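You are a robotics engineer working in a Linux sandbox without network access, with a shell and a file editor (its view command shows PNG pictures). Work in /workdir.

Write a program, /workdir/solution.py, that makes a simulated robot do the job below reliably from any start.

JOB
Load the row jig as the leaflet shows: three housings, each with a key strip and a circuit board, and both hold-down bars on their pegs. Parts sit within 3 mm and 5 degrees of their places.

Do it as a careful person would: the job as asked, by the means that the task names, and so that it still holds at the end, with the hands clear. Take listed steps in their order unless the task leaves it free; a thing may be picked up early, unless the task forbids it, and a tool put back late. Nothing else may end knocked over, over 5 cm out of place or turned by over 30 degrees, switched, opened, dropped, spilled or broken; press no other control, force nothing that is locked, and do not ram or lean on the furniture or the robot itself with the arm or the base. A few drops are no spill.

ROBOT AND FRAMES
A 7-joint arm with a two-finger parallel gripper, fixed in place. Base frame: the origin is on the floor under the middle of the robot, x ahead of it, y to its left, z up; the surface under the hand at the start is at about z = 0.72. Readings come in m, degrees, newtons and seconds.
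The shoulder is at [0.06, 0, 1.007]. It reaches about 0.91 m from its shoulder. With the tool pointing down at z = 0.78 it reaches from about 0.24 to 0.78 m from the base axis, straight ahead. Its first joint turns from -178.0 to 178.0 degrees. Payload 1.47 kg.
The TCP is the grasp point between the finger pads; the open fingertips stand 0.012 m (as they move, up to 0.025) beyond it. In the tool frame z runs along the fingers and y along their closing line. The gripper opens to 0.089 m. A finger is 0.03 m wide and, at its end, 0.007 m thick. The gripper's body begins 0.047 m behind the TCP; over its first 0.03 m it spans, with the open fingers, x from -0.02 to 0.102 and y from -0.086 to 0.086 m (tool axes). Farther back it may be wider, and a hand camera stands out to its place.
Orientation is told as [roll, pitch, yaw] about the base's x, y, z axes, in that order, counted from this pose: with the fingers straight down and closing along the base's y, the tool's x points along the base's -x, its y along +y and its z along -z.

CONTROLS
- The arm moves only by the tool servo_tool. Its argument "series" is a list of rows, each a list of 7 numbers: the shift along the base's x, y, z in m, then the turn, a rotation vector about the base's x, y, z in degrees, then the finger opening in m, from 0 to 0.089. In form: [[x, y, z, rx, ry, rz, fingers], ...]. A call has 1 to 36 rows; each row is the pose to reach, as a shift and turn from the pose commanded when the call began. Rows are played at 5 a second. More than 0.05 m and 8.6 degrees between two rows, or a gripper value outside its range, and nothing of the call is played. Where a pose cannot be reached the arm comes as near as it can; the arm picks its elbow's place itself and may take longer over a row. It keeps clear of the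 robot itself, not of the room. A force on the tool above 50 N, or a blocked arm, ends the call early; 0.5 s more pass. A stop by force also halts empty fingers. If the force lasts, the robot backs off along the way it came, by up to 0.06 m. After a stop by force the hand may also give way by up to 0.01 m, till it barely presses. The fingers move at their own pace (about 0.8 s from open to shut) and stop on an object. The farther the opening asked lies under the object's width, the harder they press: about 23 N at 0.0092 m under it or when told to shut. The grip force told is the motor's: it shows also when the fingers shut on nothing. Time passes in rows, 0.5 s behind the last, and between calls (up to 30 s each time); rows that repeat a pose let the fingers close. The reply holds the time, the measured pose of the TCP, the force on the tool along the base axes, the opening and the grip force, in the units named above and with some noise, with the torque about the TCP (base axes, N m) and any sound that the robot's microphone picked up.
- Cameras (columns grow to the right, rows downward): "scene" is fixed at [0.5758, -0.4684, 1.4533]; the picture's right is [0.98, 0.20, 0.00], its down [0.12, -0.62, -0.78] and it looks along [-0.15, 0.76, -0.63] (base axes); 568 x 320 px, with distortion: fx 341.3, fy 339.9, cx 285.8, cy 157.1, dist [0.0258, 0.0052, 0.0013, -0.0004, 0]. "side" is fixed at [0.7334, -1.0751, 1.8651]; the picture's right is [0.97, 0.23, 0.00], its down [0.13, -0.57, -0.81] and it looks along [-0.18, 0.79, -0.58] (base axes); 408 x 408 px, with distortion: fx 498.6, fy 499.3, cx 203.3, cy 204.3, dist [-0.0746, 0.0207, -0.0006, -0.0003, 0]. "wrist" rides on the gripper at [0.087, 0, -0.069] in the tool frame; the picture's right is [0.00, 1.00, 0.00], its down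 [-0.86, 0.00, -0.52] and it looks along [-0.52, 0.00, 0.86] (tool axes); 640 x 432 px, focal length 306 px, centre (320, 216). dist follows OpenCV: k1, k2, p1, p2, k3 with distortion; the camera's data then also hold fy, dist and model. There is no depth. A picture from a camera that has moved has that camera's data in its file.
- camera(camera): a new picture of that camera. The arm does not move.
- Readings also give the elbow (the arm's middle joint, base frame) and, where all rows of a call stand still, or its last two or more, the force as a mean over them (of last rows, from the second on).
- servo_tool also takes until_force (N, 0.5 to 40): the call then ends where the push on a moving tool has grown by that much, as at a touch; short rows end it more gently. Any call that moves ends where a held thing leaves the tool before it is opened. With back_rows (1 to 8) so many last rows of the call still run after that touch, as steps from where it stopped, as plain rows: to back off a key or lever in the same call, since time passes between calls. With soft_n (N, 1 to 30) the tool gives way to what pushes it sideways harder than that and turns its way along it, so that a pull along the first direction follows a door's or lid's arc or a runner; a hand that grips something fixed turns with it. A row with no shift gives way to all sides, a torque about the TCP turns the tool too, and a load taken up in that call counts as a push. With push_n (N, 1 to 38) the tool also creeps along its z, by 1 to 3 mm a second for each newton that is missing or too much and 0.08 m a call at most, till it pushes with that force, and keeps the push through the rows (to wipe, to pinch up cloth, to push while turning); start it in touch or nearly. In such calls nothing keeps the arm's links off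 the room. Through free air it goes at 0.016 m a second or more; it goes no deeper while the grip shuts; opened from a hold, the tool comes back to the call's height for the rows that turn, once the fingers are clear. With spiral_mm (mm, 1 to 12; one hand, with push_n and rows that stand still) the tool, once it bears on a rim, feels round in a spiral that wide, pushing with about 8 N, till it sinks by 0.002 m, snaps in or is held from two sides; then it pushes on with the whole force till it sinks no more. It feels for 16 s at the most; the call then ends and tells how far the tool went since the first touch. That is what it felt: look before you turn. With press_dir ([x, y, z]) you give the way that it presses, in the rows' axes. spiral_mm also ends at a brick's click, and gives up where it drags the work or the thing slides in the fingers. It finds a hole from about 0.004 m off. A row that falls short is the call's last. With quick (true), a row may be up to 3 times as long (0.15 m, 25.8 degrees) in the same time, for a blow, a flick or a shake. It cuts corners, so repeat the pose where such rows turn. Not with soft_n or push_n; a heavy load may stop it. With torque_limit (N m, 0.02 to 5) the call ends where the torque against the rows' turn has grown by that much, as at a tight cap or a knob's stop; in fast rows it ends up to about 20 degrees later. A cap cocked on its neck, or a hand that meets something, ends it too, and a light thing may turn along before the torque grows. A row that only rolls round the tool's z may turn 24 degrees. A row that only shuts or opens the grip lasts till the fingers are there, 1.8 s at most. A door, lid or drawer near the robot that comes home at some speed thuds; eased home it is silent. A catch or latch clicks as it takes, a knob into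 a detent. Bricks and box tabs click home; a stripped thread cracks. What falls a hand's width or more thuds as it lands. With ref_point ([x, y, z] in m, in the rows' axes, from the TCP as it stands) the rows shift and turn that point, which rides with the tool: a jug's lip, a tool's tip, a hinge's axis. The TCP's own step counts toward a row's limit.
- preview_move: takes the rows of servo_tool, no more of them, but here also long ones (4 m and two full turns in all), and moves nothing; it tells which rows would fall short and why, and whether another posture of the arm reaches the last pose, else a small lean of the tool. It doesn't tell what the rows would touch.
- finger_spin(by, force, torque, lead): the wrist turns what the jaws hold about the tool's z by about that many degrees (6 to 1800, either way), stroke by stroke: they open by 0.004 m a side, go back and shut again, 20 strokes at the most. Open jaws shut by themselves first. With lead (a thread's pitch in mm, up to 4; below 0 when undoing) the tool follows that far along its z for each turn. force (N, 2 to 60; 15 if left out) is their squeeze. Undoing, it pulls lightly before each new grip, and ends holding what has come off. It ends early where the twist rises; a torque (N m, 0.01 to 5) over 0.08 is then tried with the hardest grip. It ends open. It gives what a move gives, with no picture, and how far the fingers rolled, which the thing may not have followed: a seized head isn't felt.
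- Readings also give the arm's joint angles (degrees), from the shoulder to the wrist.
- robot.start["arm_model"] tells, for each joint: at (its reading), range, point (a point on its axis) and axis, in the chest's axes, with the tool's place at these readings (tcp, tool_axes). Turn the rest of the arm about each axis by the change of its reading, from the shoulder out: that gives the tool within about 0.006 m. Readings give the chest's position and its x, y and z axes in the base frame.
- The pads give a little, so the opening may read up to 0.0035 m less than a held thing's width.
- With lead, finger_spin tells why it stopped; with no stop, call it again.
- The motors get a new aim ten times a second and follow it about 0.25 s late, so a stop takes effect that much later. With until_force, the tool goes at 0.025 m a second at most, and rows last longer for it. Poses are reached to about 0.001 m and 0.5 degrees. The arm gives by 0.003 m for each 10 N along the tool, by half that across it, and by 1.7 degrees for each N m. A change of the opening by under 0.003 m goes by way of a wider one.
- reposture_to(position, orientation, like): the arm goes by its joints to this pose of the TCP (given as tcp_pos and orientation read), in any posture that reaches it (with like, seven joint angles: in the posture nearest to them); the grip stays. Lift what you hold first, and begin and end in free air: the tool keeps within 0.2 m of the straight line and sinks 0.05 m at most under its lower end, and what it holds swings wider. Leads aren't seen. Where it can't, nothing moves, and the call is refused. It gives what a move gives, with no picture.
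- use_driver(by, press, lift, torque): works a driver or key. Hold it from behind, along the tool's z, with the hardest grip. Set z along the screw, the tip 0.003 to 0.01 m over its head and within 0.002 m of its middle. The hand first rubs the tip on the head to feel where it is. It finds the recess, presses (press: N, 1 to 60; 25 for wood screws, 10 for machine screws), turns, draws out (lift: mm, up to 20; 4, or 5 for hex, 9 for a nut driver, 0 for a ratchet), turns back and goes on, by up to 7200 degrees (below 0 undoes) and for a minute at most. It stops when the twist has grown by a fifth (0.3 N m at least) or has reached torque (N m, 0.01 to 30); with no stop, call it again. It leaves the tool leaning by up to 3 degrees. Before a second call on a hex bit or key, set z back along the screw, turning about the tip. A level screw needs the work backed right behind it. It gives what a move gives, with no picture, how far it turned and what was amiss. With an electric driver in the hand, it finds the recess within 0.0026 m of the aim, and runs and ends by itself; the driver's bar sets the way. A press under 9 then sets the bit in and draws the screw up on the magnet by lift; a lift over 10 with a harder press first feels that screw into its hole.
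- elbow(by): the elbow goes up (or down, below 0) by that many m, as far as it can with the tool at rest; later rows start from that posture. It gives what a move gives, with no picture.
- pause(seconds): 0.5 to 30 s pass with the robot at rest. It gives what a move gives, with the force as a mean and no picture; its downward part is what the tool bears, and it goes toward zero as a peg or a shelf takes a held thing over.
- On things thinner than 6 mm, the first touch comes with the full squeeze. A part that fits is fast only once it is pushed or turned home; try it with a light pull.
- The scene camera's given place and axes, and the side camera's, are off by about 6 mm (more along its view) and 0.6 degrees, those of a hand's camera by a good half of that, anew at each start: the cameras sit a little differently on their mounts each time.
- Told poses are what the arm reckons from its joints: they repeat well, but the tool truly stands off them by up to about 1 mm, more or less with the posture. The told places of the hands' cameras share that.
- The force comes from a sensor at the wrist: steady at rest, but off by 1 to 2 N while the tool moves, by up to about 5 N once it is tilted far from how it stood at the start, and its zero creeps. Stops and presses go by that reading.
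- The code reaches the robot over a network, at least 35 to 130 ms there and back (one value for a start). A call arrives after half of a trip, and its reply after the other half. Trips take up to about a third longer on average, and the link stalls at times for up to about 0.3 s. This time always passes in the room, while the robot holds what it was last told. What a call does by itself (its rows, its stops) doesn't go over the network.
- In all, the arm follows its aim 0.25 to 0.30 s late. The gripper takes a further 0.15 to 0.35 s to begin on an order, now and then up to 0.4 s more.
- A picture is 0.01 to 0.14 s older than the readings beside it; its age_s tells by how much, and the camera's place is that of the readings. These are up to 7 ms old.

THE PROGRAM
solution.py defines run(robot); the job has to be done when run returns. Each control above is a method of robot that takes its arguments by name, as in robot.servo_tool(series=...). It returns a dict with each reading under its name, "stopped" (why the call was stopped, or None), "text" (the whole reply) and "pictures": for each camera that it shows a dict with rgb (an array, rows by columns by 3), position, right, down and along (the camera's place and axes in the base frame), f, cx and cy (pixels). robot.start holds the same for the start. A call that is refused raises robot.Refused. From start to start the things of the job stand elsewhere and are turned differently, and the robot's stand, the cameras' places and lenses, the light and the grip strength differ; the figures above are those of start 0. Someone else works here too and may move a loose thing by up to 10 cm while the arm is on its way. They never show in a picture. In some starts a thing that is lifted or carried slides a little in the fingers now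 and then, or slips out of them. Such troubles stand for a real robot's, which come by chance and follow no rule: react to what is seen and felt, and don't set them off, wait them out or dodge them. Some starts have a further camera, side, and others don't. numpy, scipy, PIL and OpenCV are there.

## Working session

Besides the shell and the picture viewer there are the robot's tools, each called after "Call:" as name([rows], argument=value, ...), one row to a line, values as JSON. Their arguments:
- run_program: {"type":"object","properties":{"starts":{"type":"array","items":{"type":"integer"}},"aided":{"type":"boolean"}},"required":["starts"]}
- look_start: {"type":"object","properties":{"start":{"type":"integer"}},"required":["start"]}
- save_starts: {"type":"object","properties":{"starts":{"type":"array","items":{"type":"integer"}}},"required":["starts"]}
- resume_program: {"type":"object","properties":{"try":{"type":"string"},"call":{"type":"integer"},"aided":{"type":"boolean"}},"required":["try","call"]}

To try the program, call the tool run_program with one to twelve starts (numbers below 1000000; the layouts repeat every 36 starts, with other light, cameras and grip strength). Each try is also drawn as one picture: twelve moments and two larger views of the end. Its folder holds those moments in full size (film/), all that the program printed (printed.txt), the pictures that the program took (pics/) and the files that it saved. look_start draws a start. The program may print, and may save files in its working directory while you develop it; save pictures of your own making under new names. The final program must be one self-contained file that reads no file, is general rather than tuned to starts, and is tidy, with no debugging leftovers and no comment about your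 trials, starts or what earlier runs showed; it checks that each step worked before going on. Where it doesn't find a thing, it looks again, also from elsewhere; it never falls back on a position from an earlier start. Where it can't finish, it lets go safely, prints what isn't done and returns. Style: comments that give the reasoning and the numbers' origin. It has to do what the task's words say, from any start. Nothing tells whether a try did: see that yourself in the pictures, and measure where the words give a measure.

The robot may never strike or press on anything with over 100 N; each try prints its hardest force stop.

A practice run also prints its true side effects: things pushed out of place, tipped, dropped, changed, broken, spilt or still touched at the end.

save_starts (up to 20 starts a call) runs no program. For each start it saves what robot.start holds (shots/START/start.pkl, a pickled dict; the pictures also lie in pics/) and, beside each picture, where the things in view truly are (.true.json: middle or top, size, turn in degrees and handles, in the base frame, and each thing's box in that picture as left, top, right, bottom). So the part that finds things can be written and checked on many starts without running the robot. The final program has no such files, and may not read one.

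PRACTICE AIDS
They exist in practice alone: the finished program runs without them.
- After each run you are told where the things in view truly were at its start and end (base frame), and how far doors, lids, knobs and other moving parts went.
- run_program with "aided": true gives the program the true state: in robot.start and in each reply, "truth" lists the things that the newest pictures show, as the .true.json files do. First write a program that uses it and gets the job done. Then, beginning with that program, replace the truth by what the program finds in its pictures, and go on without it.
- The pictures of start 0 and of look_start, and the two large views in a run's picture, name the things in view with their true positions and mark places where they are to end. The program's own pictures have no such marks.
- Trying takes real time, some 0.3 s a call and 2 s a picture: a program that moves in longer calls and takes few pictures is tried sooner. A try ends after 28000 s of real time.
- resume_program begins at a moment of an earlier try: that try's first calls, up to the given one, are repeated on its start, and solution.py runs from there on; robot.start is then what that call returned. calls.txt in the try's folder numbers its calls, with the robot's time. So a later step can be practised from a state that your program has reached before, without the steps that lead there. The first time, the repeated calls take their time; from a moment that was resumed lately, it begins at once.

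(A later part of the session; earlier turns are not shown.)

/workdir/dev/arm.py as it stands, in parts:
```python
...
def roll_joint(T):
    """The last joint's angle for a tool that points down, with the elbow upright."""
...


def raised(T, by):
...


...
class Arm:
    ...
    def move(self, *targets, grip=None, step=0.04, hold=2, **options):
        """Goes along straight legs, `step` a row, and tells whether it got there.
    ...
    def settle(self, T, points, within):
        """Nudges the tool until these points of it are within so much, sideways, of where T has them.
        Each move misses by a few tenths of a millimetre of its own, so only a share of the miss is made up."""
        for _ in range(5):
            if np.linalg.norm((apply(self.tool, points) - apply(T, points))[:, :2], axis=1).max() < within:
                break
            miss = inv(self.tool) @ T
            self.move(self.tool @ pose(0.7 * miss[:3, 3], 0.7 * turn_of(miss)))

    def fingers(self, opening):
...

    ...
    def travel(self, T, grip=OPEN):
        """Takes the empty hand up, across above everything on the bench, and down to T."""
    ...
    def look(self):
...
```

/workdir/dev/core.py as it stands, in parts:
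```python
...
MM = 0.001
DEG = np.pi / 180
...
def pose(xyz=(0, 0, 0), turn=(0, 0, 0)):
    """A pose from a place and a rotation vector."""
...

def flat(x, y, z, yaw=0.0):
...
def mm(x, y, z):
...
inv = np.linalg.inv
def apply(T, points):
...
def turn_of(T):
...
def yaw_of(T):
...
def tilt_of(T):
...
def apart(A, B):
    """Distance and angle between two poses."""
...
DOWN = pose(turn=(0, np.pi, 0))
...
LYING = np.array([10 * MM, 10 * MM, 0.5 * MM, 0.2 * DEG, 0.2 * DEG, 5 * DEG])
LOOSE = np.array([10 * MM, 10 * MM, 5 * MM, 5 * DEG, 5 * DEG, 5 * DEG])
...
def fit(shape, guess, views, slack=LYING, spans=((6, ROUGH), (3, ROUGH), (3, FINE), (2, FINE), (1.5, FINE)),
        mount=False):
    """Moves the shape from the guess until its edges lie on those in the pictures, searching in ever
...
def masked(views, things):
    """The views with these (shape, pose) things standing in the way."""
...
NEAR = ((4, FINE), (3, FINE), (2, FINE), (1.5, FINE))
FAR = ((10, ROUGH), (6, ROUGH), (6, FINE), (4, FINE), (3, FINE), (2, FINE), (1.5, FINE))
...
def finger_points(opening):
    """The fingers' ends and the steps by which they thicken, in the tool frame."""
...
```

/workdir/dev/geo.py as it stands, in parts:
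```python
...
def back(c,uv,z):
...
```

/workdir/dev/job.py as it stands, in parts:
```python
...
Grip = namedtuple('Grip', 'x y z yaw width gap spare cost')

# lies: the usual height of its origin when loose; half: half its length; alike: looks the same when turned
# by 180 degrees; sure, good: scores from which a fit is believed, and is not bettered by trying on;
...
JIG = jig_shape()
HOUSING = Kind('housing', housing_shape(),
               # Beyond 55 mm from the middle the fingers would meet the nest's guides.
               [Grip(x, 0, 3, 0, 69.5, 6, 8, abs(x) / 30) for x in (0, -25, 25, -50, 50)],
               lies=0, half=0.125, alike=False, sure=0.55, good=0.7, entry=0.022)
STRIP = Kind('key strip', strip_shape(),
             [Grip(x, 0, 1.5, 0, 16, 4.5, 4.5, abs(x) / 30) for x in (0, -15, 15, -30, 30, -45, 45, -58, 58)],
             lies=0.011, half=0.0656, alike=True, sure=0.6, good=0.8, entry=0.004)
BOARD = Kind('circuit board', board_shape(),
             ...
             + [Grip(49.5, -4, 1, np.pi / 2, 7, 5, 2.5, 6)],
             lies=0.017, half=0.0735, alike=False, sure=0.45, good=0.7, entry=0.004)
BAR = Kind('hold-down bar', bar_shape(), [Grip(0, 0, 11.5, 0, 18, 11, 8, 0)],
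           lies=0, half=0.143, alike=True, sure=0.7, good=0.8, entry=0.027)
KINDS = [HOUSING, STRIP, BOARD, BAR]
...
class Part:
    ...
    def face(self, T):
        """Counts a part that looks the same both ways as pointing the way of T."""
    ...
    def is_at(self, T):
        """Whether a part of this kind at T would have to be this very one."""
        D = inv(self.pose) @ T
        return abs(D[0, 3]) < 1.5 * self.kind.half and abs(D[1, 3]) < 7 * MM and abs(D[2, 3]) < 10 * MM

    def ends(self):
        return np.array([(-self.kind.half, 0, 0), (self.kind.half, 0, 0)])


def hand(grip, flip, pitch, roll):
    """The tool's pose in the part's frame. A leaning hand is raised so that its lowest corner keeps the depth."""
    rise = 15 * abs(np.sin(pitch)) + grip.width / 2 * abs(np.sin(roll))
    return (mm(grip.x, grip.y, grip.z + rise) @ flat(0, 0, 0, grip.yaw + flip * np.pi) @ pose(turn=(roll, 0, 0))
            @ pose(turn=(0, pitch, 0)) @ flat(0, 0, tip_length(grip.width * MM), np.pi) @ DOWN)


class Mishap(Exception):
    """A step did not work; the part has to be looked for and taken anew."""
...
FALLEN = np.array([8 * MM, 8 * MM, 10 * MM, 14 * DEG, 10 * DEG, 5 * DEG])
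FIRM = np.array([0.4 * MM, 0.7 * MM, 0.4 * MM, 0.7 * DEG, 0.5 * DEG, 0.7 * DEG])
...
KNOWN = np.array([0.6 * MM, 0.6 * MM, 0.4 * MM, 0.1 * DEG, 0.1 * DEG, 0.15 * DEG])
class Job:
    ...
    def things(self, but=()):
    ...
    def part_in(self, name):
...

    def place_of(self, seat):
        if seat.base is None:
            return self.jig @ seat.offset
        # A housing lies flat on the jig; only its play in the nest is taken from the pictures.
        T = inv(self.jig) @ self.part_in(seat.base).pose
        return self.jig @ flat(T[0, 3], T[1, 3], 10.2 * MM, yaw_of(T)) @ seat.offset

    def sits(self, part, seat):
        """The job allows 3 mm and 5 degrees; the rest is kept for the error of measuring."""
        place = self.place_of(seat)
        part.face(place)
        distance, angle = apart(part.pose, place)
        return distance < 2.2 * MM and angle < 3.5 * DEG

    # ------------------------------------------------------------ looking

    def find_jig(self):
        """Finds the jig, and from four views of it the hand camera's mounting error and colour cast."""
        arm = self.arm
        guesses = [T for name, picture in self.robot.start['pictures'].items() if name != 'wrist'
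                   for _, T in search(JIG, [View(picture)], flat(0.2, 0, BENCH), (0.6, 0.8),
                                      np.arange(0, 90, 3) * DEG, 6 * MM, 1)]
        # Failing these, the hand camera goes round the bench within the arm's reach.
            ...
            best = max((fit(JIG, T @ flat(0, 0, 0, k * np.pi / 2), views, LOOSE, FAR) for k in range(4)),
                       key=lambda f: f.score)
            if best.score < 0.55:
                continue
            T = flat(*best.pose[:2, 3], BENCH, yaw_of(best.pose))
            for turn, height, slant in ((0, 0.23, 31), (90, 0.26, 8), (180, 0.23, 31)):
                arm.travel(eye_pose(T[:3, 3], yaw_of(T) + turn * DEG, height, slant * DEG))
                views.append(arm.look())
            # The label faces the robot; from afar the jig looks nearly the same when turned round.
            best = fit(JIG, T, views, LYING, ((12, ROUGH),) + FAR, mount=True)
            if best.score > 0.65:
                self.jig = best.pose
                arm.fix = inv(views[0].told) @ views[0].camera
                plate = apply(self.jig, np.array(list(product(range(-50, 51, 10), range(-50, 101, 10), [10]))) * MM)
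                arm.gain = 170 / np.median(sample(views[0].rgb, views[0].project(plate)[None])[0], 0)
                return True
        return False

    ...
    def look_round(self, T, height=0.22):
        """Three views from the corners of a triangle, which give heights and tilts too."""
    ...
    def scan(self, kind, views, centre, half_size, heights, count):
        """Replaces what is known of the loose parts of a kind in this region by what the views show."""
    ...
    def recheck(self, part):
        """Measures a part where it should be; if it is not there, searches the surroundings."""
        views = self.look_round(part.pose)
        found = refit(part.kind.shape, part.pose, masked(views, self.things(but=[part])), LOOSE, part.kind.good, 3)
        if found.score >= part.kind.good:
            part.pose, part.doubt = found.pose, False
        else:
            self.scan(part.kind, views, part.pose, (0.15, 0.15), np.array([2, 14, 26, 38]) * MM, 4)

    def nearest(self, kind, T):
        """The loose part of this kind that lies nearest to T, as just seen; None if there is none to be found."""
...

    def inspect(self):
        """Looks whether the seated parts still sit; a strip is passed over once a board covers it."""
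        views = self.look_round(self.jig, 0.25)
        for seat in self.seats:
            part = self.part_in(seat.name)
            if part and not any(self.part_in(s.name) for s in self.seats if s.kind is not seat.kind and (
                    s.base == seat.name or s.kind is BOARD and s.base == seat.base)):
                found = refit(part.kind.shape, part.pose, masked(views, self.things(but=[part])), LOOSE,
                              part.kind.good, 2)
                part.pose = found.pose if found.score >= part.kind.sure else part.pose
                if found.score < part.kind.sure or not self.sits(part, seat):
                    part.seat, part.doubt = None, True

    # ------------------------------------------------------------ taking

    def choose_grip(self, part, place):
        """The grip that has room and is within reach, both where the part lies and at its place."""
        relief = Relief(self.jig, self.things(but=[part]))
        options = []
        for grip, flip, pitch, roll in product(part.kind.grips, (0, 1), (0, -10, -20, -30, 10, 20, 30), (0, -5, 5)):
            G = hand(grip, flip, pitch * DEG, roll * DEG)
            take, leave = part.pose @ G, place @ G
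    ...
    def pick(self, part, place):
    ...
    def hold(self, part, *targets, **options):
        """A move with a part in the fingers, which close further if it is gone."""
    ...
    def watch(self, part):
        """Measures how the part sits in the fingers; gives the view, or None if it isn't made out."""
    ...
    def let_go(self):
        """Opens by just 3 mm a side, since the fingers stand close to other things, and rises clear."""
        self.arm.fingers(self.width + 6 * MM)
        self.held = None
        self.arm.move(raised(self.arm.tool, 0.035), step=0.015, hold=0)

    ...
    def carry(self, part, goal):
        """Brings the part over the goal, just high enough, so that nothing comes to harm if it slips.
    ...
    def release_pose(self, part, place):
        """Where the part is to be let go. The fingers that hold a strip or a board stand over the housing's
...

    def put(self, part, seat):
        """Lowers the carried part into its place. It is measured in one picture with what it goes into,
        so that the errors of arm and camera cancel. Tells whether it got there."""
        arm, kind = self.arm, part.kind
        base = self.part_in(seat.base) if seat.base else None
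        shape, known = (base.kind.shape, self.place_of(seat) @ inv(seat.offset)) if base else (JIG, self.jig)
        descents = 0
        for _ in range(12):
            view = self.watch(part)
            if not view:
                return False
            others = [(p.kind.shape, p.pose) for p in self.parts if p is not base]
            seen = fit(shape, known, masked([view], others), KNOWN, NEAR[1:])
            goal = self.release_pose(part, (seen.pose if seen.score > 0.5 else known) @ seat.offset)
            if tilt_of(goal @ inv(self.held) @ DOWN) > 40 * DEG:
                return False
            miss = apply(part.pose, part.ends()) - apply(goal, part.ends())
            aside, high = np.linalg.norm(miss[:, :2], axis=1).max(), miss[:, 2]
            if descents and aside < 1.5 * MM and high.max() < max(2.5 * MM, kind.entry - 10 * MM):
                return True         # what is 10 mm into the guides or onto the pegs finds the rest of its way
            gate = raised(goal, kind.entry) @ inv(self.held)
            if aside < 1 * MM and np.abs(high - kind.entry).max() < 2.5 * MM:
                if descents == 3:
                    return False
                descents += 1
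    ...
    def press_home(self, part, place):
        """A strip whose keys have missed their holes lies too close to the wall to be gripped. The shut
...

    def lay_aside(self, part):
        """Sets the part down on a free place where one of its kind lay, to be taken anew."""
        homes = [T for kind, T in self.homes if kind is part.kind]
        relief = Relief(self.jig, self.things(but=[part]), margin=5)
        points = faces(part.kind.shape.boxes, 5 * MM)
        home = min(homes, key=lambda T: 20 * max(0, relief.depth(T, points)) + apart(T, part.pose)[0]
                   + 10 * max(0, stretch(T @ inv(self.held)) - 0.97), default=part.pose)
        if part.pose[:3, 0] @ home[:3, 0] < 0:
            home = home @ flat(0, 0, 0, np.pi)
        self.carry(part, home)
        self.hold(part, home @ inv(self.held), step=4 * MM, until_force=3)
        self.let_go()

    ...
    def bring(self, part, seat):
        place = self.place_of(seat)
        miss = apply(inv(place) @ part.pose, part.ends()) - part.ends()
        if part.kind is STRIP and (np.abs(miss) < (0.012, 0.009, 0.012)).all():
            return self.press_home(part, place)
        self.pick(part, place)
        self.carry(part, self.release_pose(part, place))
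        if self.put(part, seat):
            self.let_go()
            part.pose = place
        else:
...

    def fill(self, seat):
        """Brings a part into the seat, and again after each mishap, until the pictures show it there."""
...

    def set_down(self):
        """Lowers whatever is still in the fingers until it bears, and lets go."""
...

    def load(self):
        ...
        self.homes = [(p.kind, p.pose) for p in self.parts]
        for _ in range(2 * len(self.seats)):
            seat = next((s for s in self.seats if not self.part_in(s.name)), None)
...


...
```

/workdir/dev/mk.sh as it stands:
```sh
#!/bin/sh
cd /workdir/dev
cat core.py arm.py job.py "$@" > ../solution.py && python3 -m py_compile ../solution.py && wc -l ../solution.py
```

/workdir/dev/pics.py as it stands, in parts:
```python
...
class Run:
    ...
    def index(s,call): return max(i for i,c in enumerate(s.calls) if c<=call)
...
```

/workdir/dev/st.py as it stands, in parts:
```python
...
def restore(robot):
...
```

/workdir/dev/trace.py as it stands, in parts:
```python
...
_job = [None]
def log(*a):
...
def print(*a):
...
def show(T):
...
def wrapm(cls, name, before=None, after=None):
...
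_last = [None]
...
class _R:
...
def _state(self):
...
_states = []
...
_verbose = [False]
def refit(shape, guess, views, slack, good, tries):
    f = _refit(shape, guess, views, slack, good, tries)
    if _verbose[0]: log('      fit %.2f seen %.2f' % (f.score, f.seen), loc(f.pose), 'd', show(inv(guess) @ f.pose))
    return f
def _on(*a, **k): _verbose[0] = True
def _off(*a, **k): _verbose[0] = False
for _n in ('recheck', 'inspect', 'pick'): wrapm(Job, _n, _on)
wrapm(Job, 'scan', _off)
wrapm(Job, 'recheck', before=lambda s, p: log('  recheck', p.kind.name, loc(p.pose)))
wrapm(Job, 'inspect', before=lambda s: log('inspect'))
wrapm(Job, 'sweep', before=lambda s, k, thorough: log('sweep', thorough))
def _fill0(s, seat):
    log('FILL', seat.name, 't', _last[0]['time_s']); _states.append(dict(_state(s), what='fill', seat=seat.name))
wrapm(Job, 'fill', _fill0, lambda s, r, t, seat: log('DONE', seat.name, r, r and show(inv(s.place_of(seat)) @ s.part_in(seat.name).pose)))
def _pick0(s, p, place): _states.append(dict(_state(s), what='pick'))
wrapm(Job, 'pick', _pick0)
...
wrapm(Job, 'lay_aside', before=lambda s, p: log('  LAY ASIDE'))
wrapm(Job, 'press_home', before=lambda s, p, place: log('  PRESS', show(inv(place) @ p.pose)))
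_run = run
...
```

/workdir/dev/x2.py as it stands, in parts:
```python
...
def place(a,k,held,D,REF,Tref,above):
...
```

```bash
cd /workdir/dev; python3 state.py 018_start5 134 > st.py; cat > p2.py <<'EOF'
def run(robot):
    robot=_R(robot); job=restore(robot); _job[0]=job; arm=job.arm
    spot=job.jig@flat(-0.25,-0.03,0)
    part=job.nearest(STRIP,job.jig); part.face(spot)
    job.pick(part,spot); job.carry(part,raised(spot,0.01))
    job.hold(part,raised(spot,0.001)@inv(job.held),step=4*MM)
    arm.fingers(0.026); part.pose=spot
    flip=int((inv(spot)@arm.tool)[0,0]<0)
    variants={'A deep':(1.5,None,22,10.6),'B shallow':(5.5,None,22,6.6),'C deep wide':(1.5,None,40,10.6),'D deep relax':(1.5,13,22,10.6),'E deep narrow':(1.5,None,17.5,10.6),'F shallow relax':(5.5,13,22,6.6)}
    res={k:[] for k in variants}
    def meas():
        f=refit(STRIP.shape,part.pose,[arm.look()],LYING,0.8,3); 
        part.pose=flat(*f.pose[:2,3],spot[2,3],yaw_of(f.pose)); return f
    meas()
    for rep in range(7):
        for name,(z,relax,wide,h) in variants.items():
            G=hand(Grip(0,0,z,0,16,0,0,0),flip,0,0)
            arm.move(part.pose@G,grip=0.026,step=0.005)
            arm.fingers(0.004)
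            held=inv(arm.tool)@part.pose; held[1,3]=0
            arm.move(raised(spot,h*MM)@inv(held),step=0.004)
            if relax: arm.fingers(relax*MM)
            f=fit(STRIP.shape,arm.tool@held,[arm.look()],FIRM*(1,2,1,1,1,2),NEAR); before=f.pose; t0=arm.tool
            arm.fingers(wide*MM); t1=arm.tool
            part.pose=flat(*before[:2,3],spot[2,3],yaw_of(before))
            g=meas(); D=inv(before)@g.pose; E=flat(*(before[:3,:3].T@(t1[:3,3]-t0[:3,3])))
            res[name].append('%.1f/%.1f/%.1f(%.1f)'%(D[0,3]*1000,D[1,3]*1000,yaw_of(D)/DEG,E[1,3]*1000)+('?' if min(f.score,g.score)<0.7 else ''))
    arm.move(raised(arm.tool,0.1))
    for k,v in res.items(): builtins.print(k,' '.join(v))
EOF
./mk.sh trace.py st.py p2.py
```

```text
1265 ../solution.py
```

Call:
resume_program(try="018_start5", call=134)

```text
start 5: the program ran to its end; ended at 518 s after 278 calls; force stops 0; side effects: none; picture: runs/023_start5/film.png
truly, at the start (base frame, m): control panel housing middle [0.085, 0.438, 0.735], turned -50.0 degrees; rubber key strip middle [0.637, 0.172, 0.735], turned -47.0 degrees; display circuit board middle [0.482, 0.028, 0.738], turned -48.0 degrees; control panel housing middle [0.161, 0.52, 0.735], turned -48.0 degrees; rubber key strip middle [0.663, 0.193, 0.735], turned -48.0 degrees; display circuit board middle [0.539, 0.08, 0.738], turned -46.0 degrees; control panel housing middle [0.238, 0.607, 0.735], turned -36.0 degrees; rubber key strip middle [0.689, 0.215, 0.735], turned -47.0 degrees; display circuit board middle [0.597, 0.133, 0.738], turned -48.0 degrees; hold-down bar middle [0.652, 0.027, 0.735], turned -45.0 degrees; hold-down bar middle [0.757, -0.046, 0.735], turned 117.0 degrees; foam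 parts rest middle [0.576, 0.113, 0.727], turned -47.0 degrees
truly, at the end (base frame, m): control panel housing middle [0.328, 0.229, 0.745], turned -45.0 degrees; rubber key strip middle [0.343, 0.243, 0.737], turned -45.0 degrees; display circuit board middle [0.482, 0.028, 0.738], turned -48.0 degrees; control panel housing middle [0.389, 0.29, 0.745], turned -45.0 degrees; rubber key strip middle [0.192, 0.446, 0.724], turned -44.0 degrees; display circuit board middle [0.539, 0.08, 0.738], turned -46.0 degrees; control panel housing middle [0.452, 0.353, 0.745], turned -45.0 degrees; rubber key strip middle [0.689, 0.215, 0.735], turned -47.0 degrees; display circuit board middle [0.597, 0.133, 0.738], turned -48.0 degrees; hold-down bar middle [0.652, 0.027, 0.735], turned -45.0 degrees; hold-down bar middle [0.757, -0.046, 0.735], turned 117.0 degrees; leaflet middle [0.537, 0.555, 0.853], turned -44.0 degrees
truly, parts that move: mailer left inner wall turns from 90 (shut) to 0 (open) degrees: 0 at the start, 0 to 0 on the way, 0 at the end
A deep -0.1/0.0/-1.0(-0.0) -0.2/-0.2/-0.1(0.0) -0.0/-0.2/-0.1(-0.1) 0.0/0.0/-0.5(-0.1) 2.3/7.1/2.8(-0.1)? 0.1/-0.0/-0.5(-0.1) -0.0/0.0/-0.5(-0.1)
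B shallow -0.0/0.3/0.8(-0.0) 0.2/-0.0/0.3(0.0) 0.2/0.0/0.0(-0.1) 0.0/0.0/-0.1(0.0) -2.1/-2.4/-1.2(0.1)? 0.1/-0.0/-0.1(0.0) 0.0/-0.0/-0.0(-0.0)
C deep wide 0.1/0.0/0.8(0.0) -0.3/0.3/0.1(0.0) -0.0/-0.0/-0.1(-0.0) -0.1/0.2/0.0(-0.1) 4.4/7.2/0.0(-0.1)? -0.1/-0.0/0.3(0.0) 0.2/0.0/-0.7(-0.0)
D deep relax -0.0/0.1/-0.0(0.0) 0.1/-0.0/-0.0(0.0) -0.2/0.0/-0.1(0.0) -0.1/0.0/-0.1(0.0) 1.3/0.1/-0.9(0.1)? -0.0/0.0/-0.0(0.0) -0.3/0.0/0.8(0.1)
E deep narrow 0.1/0.0/0.4(-0.0) -0.1/0.1/-0.5(0.1) 0.1/-0.0/0.4(0.1) 0.1/0.1/-0.9(-0.0) -16.1/-0.2/-0.1(0.1)? -0.3/-0.2/0.1(0.0) -0.1/-0.1/0.4(-0.0)
F shallow relax -0.2/0.0/0.3(0.0) 0.1/-0.2/-0.0(0.1) 0.6/-0.7/-0.7(-0.6) -0.2/0.0/0.7(0.0) 7.6/0.1/0.6(0.0)? -0.2/-0.0/-0.4(0.0) -0.1/-0.0/0.4(0.0)
```

```bash
cd /workdir/dev; python3 - <<'EOF'
s=open('p2.py').read()
a=s.index("    variants="); b=s.index("    res=")
s=s[:a]+"    variants={'13>22':(1.5,13,22,10.6),'15>22':(1.5,15,22,10.6),'16.4':(1.5,None,16.4,10.6),'14>17.1':(1.5,14,17.1,10.6),'sh 15>22':(5.5,15,22,6.6)}\n"+s[b:]
s=s.replace("range(7)","range(12)")
s=s.replace("            g=meas();","            op=arm.opening\n            if wide<20: arm.fingers(0.024)\n            g=meas()\n            if g.score<0.7: job.recheck(part); part=job.nearest(STRIP,spot); part.face(spot); arm.travel(raised(part.pose@G,0.02),0.026); meas(); res[name].append('lost'); continue\n           ")
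s=s.replace("'%.1f/%.1f/%.1f(%.1f)'%(D[0,3]*1000,D[1,3]*1000,yaw_of(D)/DEG,E[1,3]*1000)","'%.1f/%.1f'%(D[1,3]*1000,yaw_of(D)/DEG)+('(%.1f)'%(op*1000) if rep<2 else '')")
open('p2.py','w').write(s)
EOF
./mk.sh trace.py st.py p2.py
```

```text
1269 ../solution.py
```

Call:
resume_program(try="018_start5", call=134)

```text
start 5: the program ran to its end; ended at 713 s after 444 calls; force stops 0; side effects: none; picture: runs/024_start5/film.png
truly, at the start (base frame, m): control panel housing middle [0.085, 0.438, 0.735], turned -50.0 degrees; rubber key strip middle [0.637, 0.172, 0.735], turned -47.0 degrees; display circuit board middle [0.482, 0.028, 0.738], turned -48.0 degrees; control panel housing middle [0.161, 0.52, 0.735], turned -48.0 degrees; rubber key strip middle [0.663, 0.193, 0.735], turned -48.0 degrees; display circuit board middle [0.539, 0.08, 0.738], turned -46.0 degrees; control panel housing middle [0.238, 0.607, 0.735], turned -36.0 degrees; rubber key strip middle [0.689, 0.215, 0.735], turned -47.0 degrees; display circuit board middle [0.597, 0.133, 0.738], turned -48.0 degrees; hold-down bar middle [0.652, 0.027, 0.735], turned -45.0 degrees; hold-down bar middle [0.757, -0.046, 0.735], turned 117.0 degrees; foam parts rest middle [0.576, 0.113, 0.727], turned -47.0 degrees
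truly, at the end (base frame, m): control panel housing middle [0.328, 0.229, 0.745], turned -45.0 degrees; rubber key strip middle [0.343, 0.243, 0.737], turned -45.0 degrees; display circuit board middle [0.482, 0.028, 0.738], turned -48.0 degrees; control panel housing middle [0.389, 0.29, 0.745], turned -45.0 degrees; rubber key strip middle [0.191, 0.446, 0.724], turned -45.0 degrees; display circuit board middle [0.539, 0.08, 0.738], turned -46.0 degrees; control panel housing middle [0.452, 0.353, 0.745], turned -45.0 degrees; rubber key strip middle [0.689, 0.215, 0.735], turned -47.0 degrees; display circuit board middle [0.597, 0.133, 0.738], turned -48.0 degrees; hold-down bar middle [0.652, 0.027, 0.735], turned -45.0 degrees; hold-down bar middle [0.757, -0.046, 0.735], turned 117.0 degrees; leaflet middle [0.537, 0.555, 0.853], turned -44.0 degrees
13>22 0.0/-0.1(22.3) 0.2/-0.1(22.3) 0.0/-0.1 0.1/0.1 0.1/-0.1 0.2/-0.1 -0.1/-0.5 0.3/0.3 -0.0/-0.1 -0.0/-0.1 -0.3/0.1 0.1/-0.1
15>22 -0.3/-1.0(22.1)? -0.1/-0.9(22.3)? 0.6/0.0? 0.7/0.1? -0.2/-1.0? 0.6/0.1? -0.2/-1.0? -0.1/1.1? 0.7/0.0? -0.4/-1.0? -0.1/0.9? -0.3/-1.0?
16.4 -0.0/0.4(16.1) -0.2/-0.2(16.8) -0.0/-1.0 0.3/-0.1 -0.0/-0.5 -0.0/0.4 0.1/-0.6 0.1/0.4 -0.2/0.4 -0.0/0.3 0.0/-0.5 0.0/-0.5
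14>17.1 0.0/-0.3(17.3) -0.1/0.1(16.8) 0.0/-0.1 0.0/-0.0 0.1/-0.0 0.0/-0.0 0.1/-0.1 0.1/-0.0 0.4/0.5 0.3/0.1 0.1/-0.3 0.1/0.8
sh 15>22 -0.6/-0.1(21.6)? -0.7/-0.0(22.1)? 0.4/0.1? -0.1/-0.6? -0.1/-0.5? 0.4/0.0? -0.0/-0.5? 0.5/0.0? -0.1/-0.7? -0.2/-0.5? -0.2/-0.6? -0.1/-0.6?
```

```bash
cd /workdir/dev; python3 state.py 018_start6 173 > st.py; cat > p1.py <<'EOF'
def run(robot):
    robot=_R(robot); job=restore(robot); _job[0]=job; arm=job.arm
    seat=job.seats[4]; place=job.place_of(seat)
    part=min((p for p in job.parts if p.kind is STRIP and not p.seat), key=lambda p: apart(p.pose,place)[0])
    part.pose=place@mm(0.1,-2.3,3)@pose(turn=(-18*DEG,0,0))
    D=inv(place)@part.pose
    top=apply(D,(0,0,8.7*MM))
    G=min((hand(Grip(*[0]*8),f,0,0) for f in (0,1)),key=lambda G:abs(roll_joint(place@G)))
    T=place@flat(top[0],min(top[1]-0.001,0.0025),top[2],yaw_of(D))@G
    arm.travel(raised(T,0.02),0); arm.settle(raised(T,0.02),finger_points(0),0.7*MM)
    arm.move(raised(T,-0.003),step=2*MM,until_force=2)
    H=[place@inv(seat.offset)]
    def see(tag):
        v=arm.look(); f=refit(STRIP.shape,part.pose,[v],FALLEN,0.9,6); part.pose=f.pose
        h=fit(HOUSING.shape,H[0],masked([v],[(STRIP.shape,f.pose)]),KNOWN*(3,3,1,1,1,3),FAR[2:]); H[0]=h.pose
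        D=inv(h.pose@seat.offset)@f.pose
        log(tag,'tip',show(inv(place)@arm.tool@inv(G))[:14],'H %.2f'%h.score,show(inv(place)@h.pose@seat.offset)[:9],'strip %.2f'%f.score,show(D))
        return D
    D=see('touch')
    for k in range(12):
        if D[2,3]<1.5*MM: break
        roll=turn_of(D)[0]
        at=lambda x,y: flat(*(place[:3,:2]@(x,y)))@arm.tool
        if abs(roll)>4*DEG:
            arm.move(at(0,np.sign(roll)*2*MM),step=0.8*MM,push_n=3,hold=3); tag='level'
        else:
            x,y=-D[0,3],-D[1,3]; s=np.sign(x)
            Z=flat(0,0,0,yaw_of(D))
            if abs(x)<2.5*MM: way=[at(x-s*4.5*MM,0)@Z]
            else: way=[at(x/2,y)@Z,at(x+s*4.5*MM,y)@Z]
            arm.move(*way,step=1.2*MM,push_n=3,hold=3); tag='stroke %d'%len(way)
        D=see(tag)
    arm.move(raised(arm.tool,0.04))
    builtins.print(''.join(l for l in open('log.txt') if 'STOP' not in l))
EOF
./mk.sh trace.py st.py p1.py
```

```text
1269 ../solution.py
```

Call:
resume_program(try="018_start6", call=173)

```text
start 6: the program ran to its end; ended at 277 s after 16 calls; force stops 0; side effects: none; picture: runs/025_start6/film.png
truly, at the start (base frame, m): control panel housing middle [0.338, 0.243, 0.735], turned -91.0 degrees; rubber key strip middle [0.509, -0.334, 0.735], turned -90.0 degrees; display circuit board middle [0.297, -0.333, 0.738], turned -91.0 degrees; control panel housing middle [0.435, 0.262, 0.735], turned 91.0 degrees; rubber key strip middle [0.542, -0.336, 0.735], turned -91.0 degrees; display circuit board middle [0.374, -0.334, 0.738], turned -89.0 degrees; control panel housing middle [0.573, 0.242, 0.735], turned -79.0 degrees; rubber key strip middle [0.576, -0.338, 0.735], turned -90.0 degrees; display circuit board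 middle [0.453, -0.334, 0.738], turned -91.0 degrees; hold-down bar middle [0.424, -0.444, 0.735], turned -90.0 degrees; hold-down bar middle [0.452, -0.545, 0.735], turned 94.0 degrees; foam parts rest middle [0.424, -0.335, 0.727], turned -90.0 degrees; leaflet middle [0.725, -0.141, 0.853], turned -89.0 degrees
truly, at the end (base frame, m): control panel housing middle [0.342, -0.07, 0.745], turned -90.0 degrees; rubber key strip middle [0.363, -0.07, 0.737], turned -90.0 degrees; display circuit board middle [0.297, -0.333, 0.738], turned -91.0 degrees; control panel housing middle [0.431, -0.071, 0.745], turned -90.0 degrees; rubber key strip middle [0.452, -0.072, 0.737], turned -90.0 degrees; display circuit board middle [0.374, -0.334, 0.738], turned -89.0 degrees; control panel housing middle [0.52, -0.07, 0.745], turned -90.0 degrees; rubber key strip middle [0.576, -0.338, 0.735], turned -90.0 degrees; display circuit board middle [0.453, -0.334, 0.738], turned -91.0 degrees; hold-down bar middle [0.424, -0.444, 0.735], turned -90.0 degrees; hold-down bar middle [0.452, -0.545, 0.735], turned 94.0 degrees; foam parts rest middle [0.424, -0.335, 0.727], turned -90.0 degrees; leaflet middle [0.725, -0.141, 0.853], turned -89.0 degrees
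truly, parts that move: mailer left inner wall turns from 90 (shut) to 0 (open) degrees: 0 at the start, 0 to 0 on the way, 0 at the end
[5] touch tip -0.3 -0.6 14.7 H 0.76 -0.2 1.2  strip 0.89 0.6 -4.2 5.0 -26.2 -1.4 -0.1
[7] level tip -0.0 -2.2 13.0 H 0.76 -0.1 1.4  strip 1.00 0.4 -1.4 5.4 -5.8 -0.7 -0.0
[9] level tip -0.3 -4.0 13.0 H 0.78 -0.4 0.4  strip 1.00 0.5 -1.1 5.5 -0.3 -1.1 -0.0
[11] stroke 1 tip 3.0 -4.6 13.0  H 0.75 1.2 0.3 - strip 1.00 1.1 -1.0 5.4 -0.5 -1.0 -0.1
[13] stroke 1 tip 7.5 -5.1 13.0  H 0.72 1.1 0.8 - strip 1.00 1.6 -0.8 5.6 -0.4 -0.8 -0.2
[15] stroke 1 tip 10.2 -4.4 12.0 H 0.72 1.2 0.8 - strip 0.93 1.5 -0.2 0.1 0.4 -0.8 0.0
```

```bash
cd /workdir/dev; python3 state.py 018_start5 192 > st.py; python3 - <<'EOF'
s=open('p1.py').read()
s=s.replace("part.pose=place@mm(0.1,-2.3,3)@pose(turn=(-18*DEG,0,0))","part.pose=place@mm(0.8,-5,3.7)@pose(turn=(-25*DEG,0,0))")
a=s.index("    for k in range(12):"); b=s.index("    arm.move(raised(arm.tool,0.04))")
s=s[:a]+'''    for k in range(12):
        if D[2,3]<1.5*MM: break
        roll=turn_of(D)[0]
        arm.move(arm.tool,push_n=4,hold=4)
        y=np.sign(roll)*2.5*MM if abs(roll)>6*DEG else -D[1,3]-np.sign(D[1,3])*1*MM
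        x=(inv(place)@arm.tool)[0,3]
        x=-np.sign(x)*12*MM-x
        arm.move(flat(*(place[:3,:2]@(x,y)))@arm.tool,step=3*MM)
        D=see('%.1f F%.1f'%(y*1000,_last[0]['contact_force'][2]))
'''+s[b:]
open('p1.py','w').write(s)
EOF
./mk.sh trace.py st.py p1.py
```

```text
1266 ../solution.py
```

Call:
resume_program(try="018_start5", call=192)

```text
start 5: the program ran to its end; ended at 344 s after 16 calls; force stops 0; side effects: none; picture: runs/026_start5/film.png
truly, at the start (base frame, m): control panel housing middle [0.085, 0.438, 0.735], turned -50.0 degrees; rubber key strip middle [0.637, 0.172, 0.735], turned -47.0 degrees; display circuit board middle [0.482, 0.028, 0.738], turned -48.0 degrees; control panel housing middle [0.161, 0.52, 0.735], turned -48.0 degrees; rubber key strip middle [0.663, 0.193, 0.735], turned -48.0 degrees; display circuit board middle [0.539, 0.08, 0.738], turned -46.0 degrees; control panel housing middle [0.238, 0.607, 0.735], turned -36.0 degrees; rubber key strip middle [0.689, 0.215, 0.735], turned -47.0 degrees; display circuit board middle [0.597, 0.133, 0.738], turned -48.0 degrees; hold-down bar middle [0.652, 0.027, 0.735], turned -45.0 degrees; hold-down bar middle [0.757, -0.046, 0.735], turned 117.0 degrees; foam parts rest middle [0.576, 0.113, 0.727], turned -47.0 degrees
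truly, at the end (base frame, m): control panel housing middle [0.328, 0.229, 0.745], turned -45.0 degrees; rubber key strip middle [0.343, 0.243, 0.737], turned -45.0 degrees; display circuit board middle [0.482, 0.028, 0.738], turned -48.0 degrees; control panel housing middle [0.395, 0.293, 0.751], turned -49.0 degrees; rubber key strip middle [0.412, 0.307, 0.747], turned -49.0 degrees; display circuit board middle [0.539, 0.08, 0.738], turned -46.0 degrees; control panel housing middle [0.452, 0.353, 0.745], turned -45.0 degrees; rubber key strip middle [0.689, 0.215, 0.735], turned -47.0 degrees; display circuit board middle [0.597, 0.133, 0.738], turned -48.0 degrees; hold-down bar middle [0.652, 0.027, 0.735], turned -45.0 degrees; hold-down bar middle [0.757, -0.046, 0.735], turned 117.0 degrees; foam parts rest middle [0.576, 0.113, 0.727], turned -47.0 degrees; leaflet middle [0.537, 0.555, 0.853], turned -44.0 degrees
[3] touch tip 0.6 -1.8 15.5  H 0.76 0.7 0.1 - strip 0.87 0.6 -5.1 5.2 -26.9 -0.1 0.0
[6] -2.5 F2.7 tip -11.6 -4.5 14. H 0.74 -0.8 0.8  strip 1.00 -3.0 -3.0 5.9 -2.8 -1.3 -0.1
[9] 4.0 F5.8 tip 9.3 -0.6 13.7  H 0.64 1.3 1.5 - strip 0.44 -3.2 -1.7 8.3 -7.1 0.3 -0.2
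[12] -2.5 F0.1 tip -10.3 -3.2 13. H 0.78 -0.7 1.5  strip 1.00 1.2 -0.4 2.8 0.7 -3.6 -0.6
[15] 1.4 F0.7 tip 7.2 -2.2 8.9 0 H 0.73 1.0 1.7 0 strip 0.98 1.8 -0.3 0.1 -0.1 -1.8 -0.5
```

```bash
cd /workdir/dev; cp job.py job_v1.py; python3 - <<'EOF'
s=open('job.py').read()
def rep(a,b,n=1):
    global s
    assert s.count(a)==n,(a,s.count(a))
    s=s.replace(a,b)
def between(a,b,new):
    global s
    i=s.index(a); j=s.index(b,i); s=s[:i]+new+s[j:]
rep("half: half its length; alike","half: half its length and width; alike")
rep("half=0.125,","half=(0.125, 0.034),"); rep("half=0.0656,","half=(0.0656, 0.008),"); rep("half=0.0735,","half=(0.0735, 0.029),"); rep("half=0.143,","half=(0.143, 0.008),")
rep("sure=0.45, good=0.7, entry=0.004","sure=0.45, good=0.7, entry=0.008")
rep("1.5 * self.kind.half and","1.5 * self.kind.half[0] and")
between("    def ends(self):","def hand(",'''    def corners(self):
        return np.array([(*(np.array(self.kind.half) * signs), 0) for signs in product((-1, 1), repeat=2)])


''')
s=s.replace("part.ends()","part.corners()")
between("    def sits(self","    # ------------------------------------------------------------ looking",'''    def sits(self, part, seat):
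        """The job allows 3 mm and 5 degrees; the rest is kept for the error of measuring.
        Tilt is judged by the corners' heights, since the roll of a narrow part is hard to see."""
        place = self.place_of(seat)
        part.face(place)
        miss = inv(place) @ part.pose
        return (np.hypot(*miss[:2, 3]) < 2.3 * MM and abs(yaw_of(miss)) < 3.5 * DEG and miss[2, 2] > 0
                and apply(miss, part.corners())[:, 2].max() < 2 * MM and miss[2, 3] > -3 * MM)

''')
rep("            # The label faces the robot; from afar the jig looks nearly the same when turned round.\n","")
rep('''            self.scan(part.kind, views, part.pose, (0.15, 0.15), np.array([2, 14, 26, 38]) * MM, 4)
''','''            self.scan(part.kind, views, part.pose, (0.15, 0.15), np.array([2, 14, 26, 38]) * MM, 4)
        self.inspect(views)
''')
between("    def inspect(self):","    # ------------------------------------------------------------ taking",'''    def inspect(self, views):
        """Looks whether the seated parts that these views show well still sit."""
        for seat in self.seats:
            part = self.part_in(seat.name)
            if not part:
                continue
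            if seat.base is None or self.part_in(seat.base):
                found = refit(part.kind.shape, part.pose, masked(views, self.things(but=[part])), LOOSE,
                              part.kind.good, 2)
                if found.seen < 0.4 * len(views):
                    continue
                if found.score >= part.kind.sure:
                    part.pose = found.pose
                    if self.sits(part, seat):
                        continue
            part.seat, part.doubt = None, True

''')
rep('''        """Opens by just 3 mm a side, since the fingers stand close to other things, and rises clear."""
''','''        """Eases the grip first, or the pads would flick a light part round as they spring back.
        Opens by just 3 mm a side, since the fingers stand close to other things, and rises clear."""
        self.arm.fingers(self.width - 3 * MM)
''')
between("    def put(self","    def lay_aside(",'''    def seen_place(self, seat, view):
        """The seat's place as this one picture has it. Where the part is measured in the same picture,
        the errors of arm and camera cancel."""
        base = self.part_in(seat.base) if seat.base else None
        known = self.place_of(seat) @ inv(seat.offset)
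        others = [(p.kind.shape, p.pose) for p in self.parts if p is not base]
        seen = fit(base.kind.shape if base else JIG, known, masked([view], others), KNOWN * (2, 2, 1, 1, 1, 2), NEAR)
        return (seen.pose if seen.score > 0.5 else known) @ seat.offset

    def put(self, part, seat):
        """Lines the carried part up over its place and lowers it. Tells whether it got there."""
        arm, kind = self.arm, part.kind
        descents = 0
        for _ in range(12):
            view = self.watch(part)
            if not view:
                return False
            place = self.seen_place(seat, view)
            goal = self.release_pose(part, place)
            hangs = goal[2, 3] > place[2, 3]
            down, corners = goal @ inv(self.held), apply(self.held, part.corners())
            if tilt_of(down @ DOWN) > 40 * DEG:
                return False
            miss = apply(view.tool, corners) - apply(down, corners)
            aside, high = np.linalg.norm(miss[:, :2], axis=1).max(), miss[:, 2]
            # A strip's keys have 0.6 mm of play. What is 10 mm into guides or onto pegs finds the rest of its way.
            if (descents and aside < (0.6 * descents if hangs else 2) * MM
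                    and high.max() < max(2.5 * MM, kind.entry - 10 * MM)):
                return True
            if aside < 1 * MM and np.abs(high - kind.entry).max() < 2.5 * MM:
                if descents == 3:
                    return False
                descents += 1
                if self.hold(part, raised(down, 0 if hangs else -1 * MM), step=3 * MM, until_force=4) and hangs:
                    arm.settle(down, corners, 0.35 * MM)
            else:
                if high.min() < kind.entry - 3 * MM:
                    self.hold(part, raised(arm.tool, kind.entry - high.min()), step=0.01, hold=0)
                self.hold(part, raised(down, kind.entry), step=0.01, until_force=5)
                arm.settle(raised(down, kind.entry), corners, 0.6 * MM)
        return False

    def rub_home(self, part, seat):
        """A strip whose keys have caught on the rims of their holes lies too close to the wall to be gripped.
        Dragged sideways it would only roll; rubbed lengthwise with the shut fingers, it yields to the least
        sideways push. So it is first brought level and then over the holes."""
        arm, place = self.arm, self.place_of(seat)
        G = min((hand(Grip(*[0] * 8), flip, 0, 0) for flip in (0, 1)), key=lambda G: abs(roll_joint(place @ G)))
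        _, y, z = apply(inv(place) @ part.pose, (0, 0, 8.7 * MM))
        room = (-5.5 * MM, 2.5 * MM)        # for the fingers' 14 mm between the display's frame and the wall
        top = place @ flat(0, np.clip(y - 1 * MM, *room), z) @ G
        if not arm.travel(raised(top, 0.02), 0):
            raise Mishap('the hand does not get to it')
        arm.settle(raised(top, 0.02), finger_points(0), 0.7 * MM)
        arm.move(raised(top, -3 * MM), step=2 * MM, until_force=2)
        for _ in range(6):
            arm.move(arm.tool, hold=4, push_n=4)
            view = arm.look()
            found = refit(STRIP.shape, part.pose, [view], FALLEN, 0.9, 12)
            _, y, z = (inv(place) @ arm.tool @ inv(G))[:3, 3]
            if found.score < STRIP.sure or z > 0.019:
                break
            part.pose = found.pose
            miss = inv(self.seen_place(seat, view)) @ part.pose
            if miss[2, 3] < 1.5 * MM:
                break
            roll = turn_of(miss)[0]
            push = np.sign(roll) * 2.5 * MM if abs(roll) > 6 * DEG else -miss[1, 3] - np.sign(miss[1, 3]) * 1 * MM
            # The bosses, 10.9 mm high, leave the fingers 5 mm to either side.
            stroke = (12 if z > 12.2 * MM else 3) * MM
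            arm.move(*[place @ flat(x, np.clip(y + share * push, *room), z) @ G
                       for x, share in ((stroke, 0.3), (-stroke, 0.9), (0, 1))], step=3 * MM)
        arm.move(raised(arm.tool, 0.035), step=0.015, hold=0)

''')
rep("return self.press_home(part, place)","return self.rub_home(part, seat)")
between("    def fill(self","    def set_down(",'''    def fill(self, seat, near):
        """One attempt at a seat, with the loose part that lies nearest to `near`. A part counts as seated only
        once new pictures show it there. Gives where the part was left, or None if there is none."""
        part = self.nearest(seat.kind, near)
        if part is None or self.next_seat() is not seat:
            return part and part.pose
        if self.sits(part, seat):
            part.seat = seat.name
            return part.pose
        try:
            self.bring(part, seat)
        except Mishap as mishap:
            print(f'{seat.name}: {mishap}')
            self.set_down()
        part.doubt = True
        return part.pose

''')
between("        for _ in range(2 * len(self.seats)):","def run(robot)",'''        attempts = {seat.name: [] for seat in self.seats}
        while seat := self.next_seat():
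            left_at = attempts[seat.name]
            left_at.append(self.fill(seat, left_at[-1] if left_at else self.place_of(seat)))
            if self.part_in(seat.name):
                if all(self.part_in(s.name) for s in self.seats if s.kind is seat.kind):
                    self.inspect(self.look_round(self.jig, 0.25))
            elif left_at[-1] is None or len(left_at) > 15:
                break


''')
rep('''    def place_of(self, seat):''','''    def next_seat(self):
        return next((seat for seat in self.seats if not self.part_in(seat.name)), None)

    def place_of(self, seat):''')
open('job.py','w').write(s)
s=open('arm.py').read()
rep("for _ in range(5):","for _ in range(10):")
open('arm.py','w').write(s)
s=open('trace.py').read()
rep("wrapm(Job, 'inspect', before=lambda s: log('inspect'))","wrapm(Job, 'inspect', before=_off)\n_sc=[]\ndef _insp(s, r, t, views):\n    log('  inspect', ' '.join('%s%s:%.2f/%.1f' % (k[0], show(inv(s.jig) @ f.pose).split()[1], f.score, f.seen) for k, f in _sc), 'LOST' * any(p.seat is None and p in s._seated for p in s.parts))\nwrapm(Job, 'inspect', lambda s, v: (_sc.clear(), setattr(s, '_seated', [p for p in s.parts if p.seat])), _insp)")
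rep("    if _verbose[0]: log(","    _sc.append(([k.name.split()[-1] for k in KINDS if k.shape is shape][0:1] or ['?'], f))\n    if _verbose[0]: log(")
rep("for _n in ('recheck', 'inspect', 'pick')","for _n in ('recheck', 'pick')")
between("def _fill0","def _pick0",'''def _fill0(s, seat, near):
    log('FILL', seat.name, 't', _last[0]['time_s']); _states.append(dict(_state(s), what='fill', seat=seat.name))
wrapm(Job, 'fill', _fill0, lambda s, r, t, seat, near: s.part_in(seat.name) and log('DONE', seat.name, show(inv(s.place_of(seat)) @ s.part_in(seat.name).pose)))
''')
rep("wrapm(Job, 'press_home', before=lambda s, p, place: log('  PRESS', show(inv(place) @ p.pose)))","wrapm(Job, 'rub_home', before=lambda s, p, seat: (_on(), log('  RUB', show(inv(s.place_of(seat)) @ p.pose))))")
rep("k[0], show","k[0][0:2], show")
open('trace.py','w').write(s)
EOF
./mk.sh trace.py
```

```text
1253 ../solution.py
```

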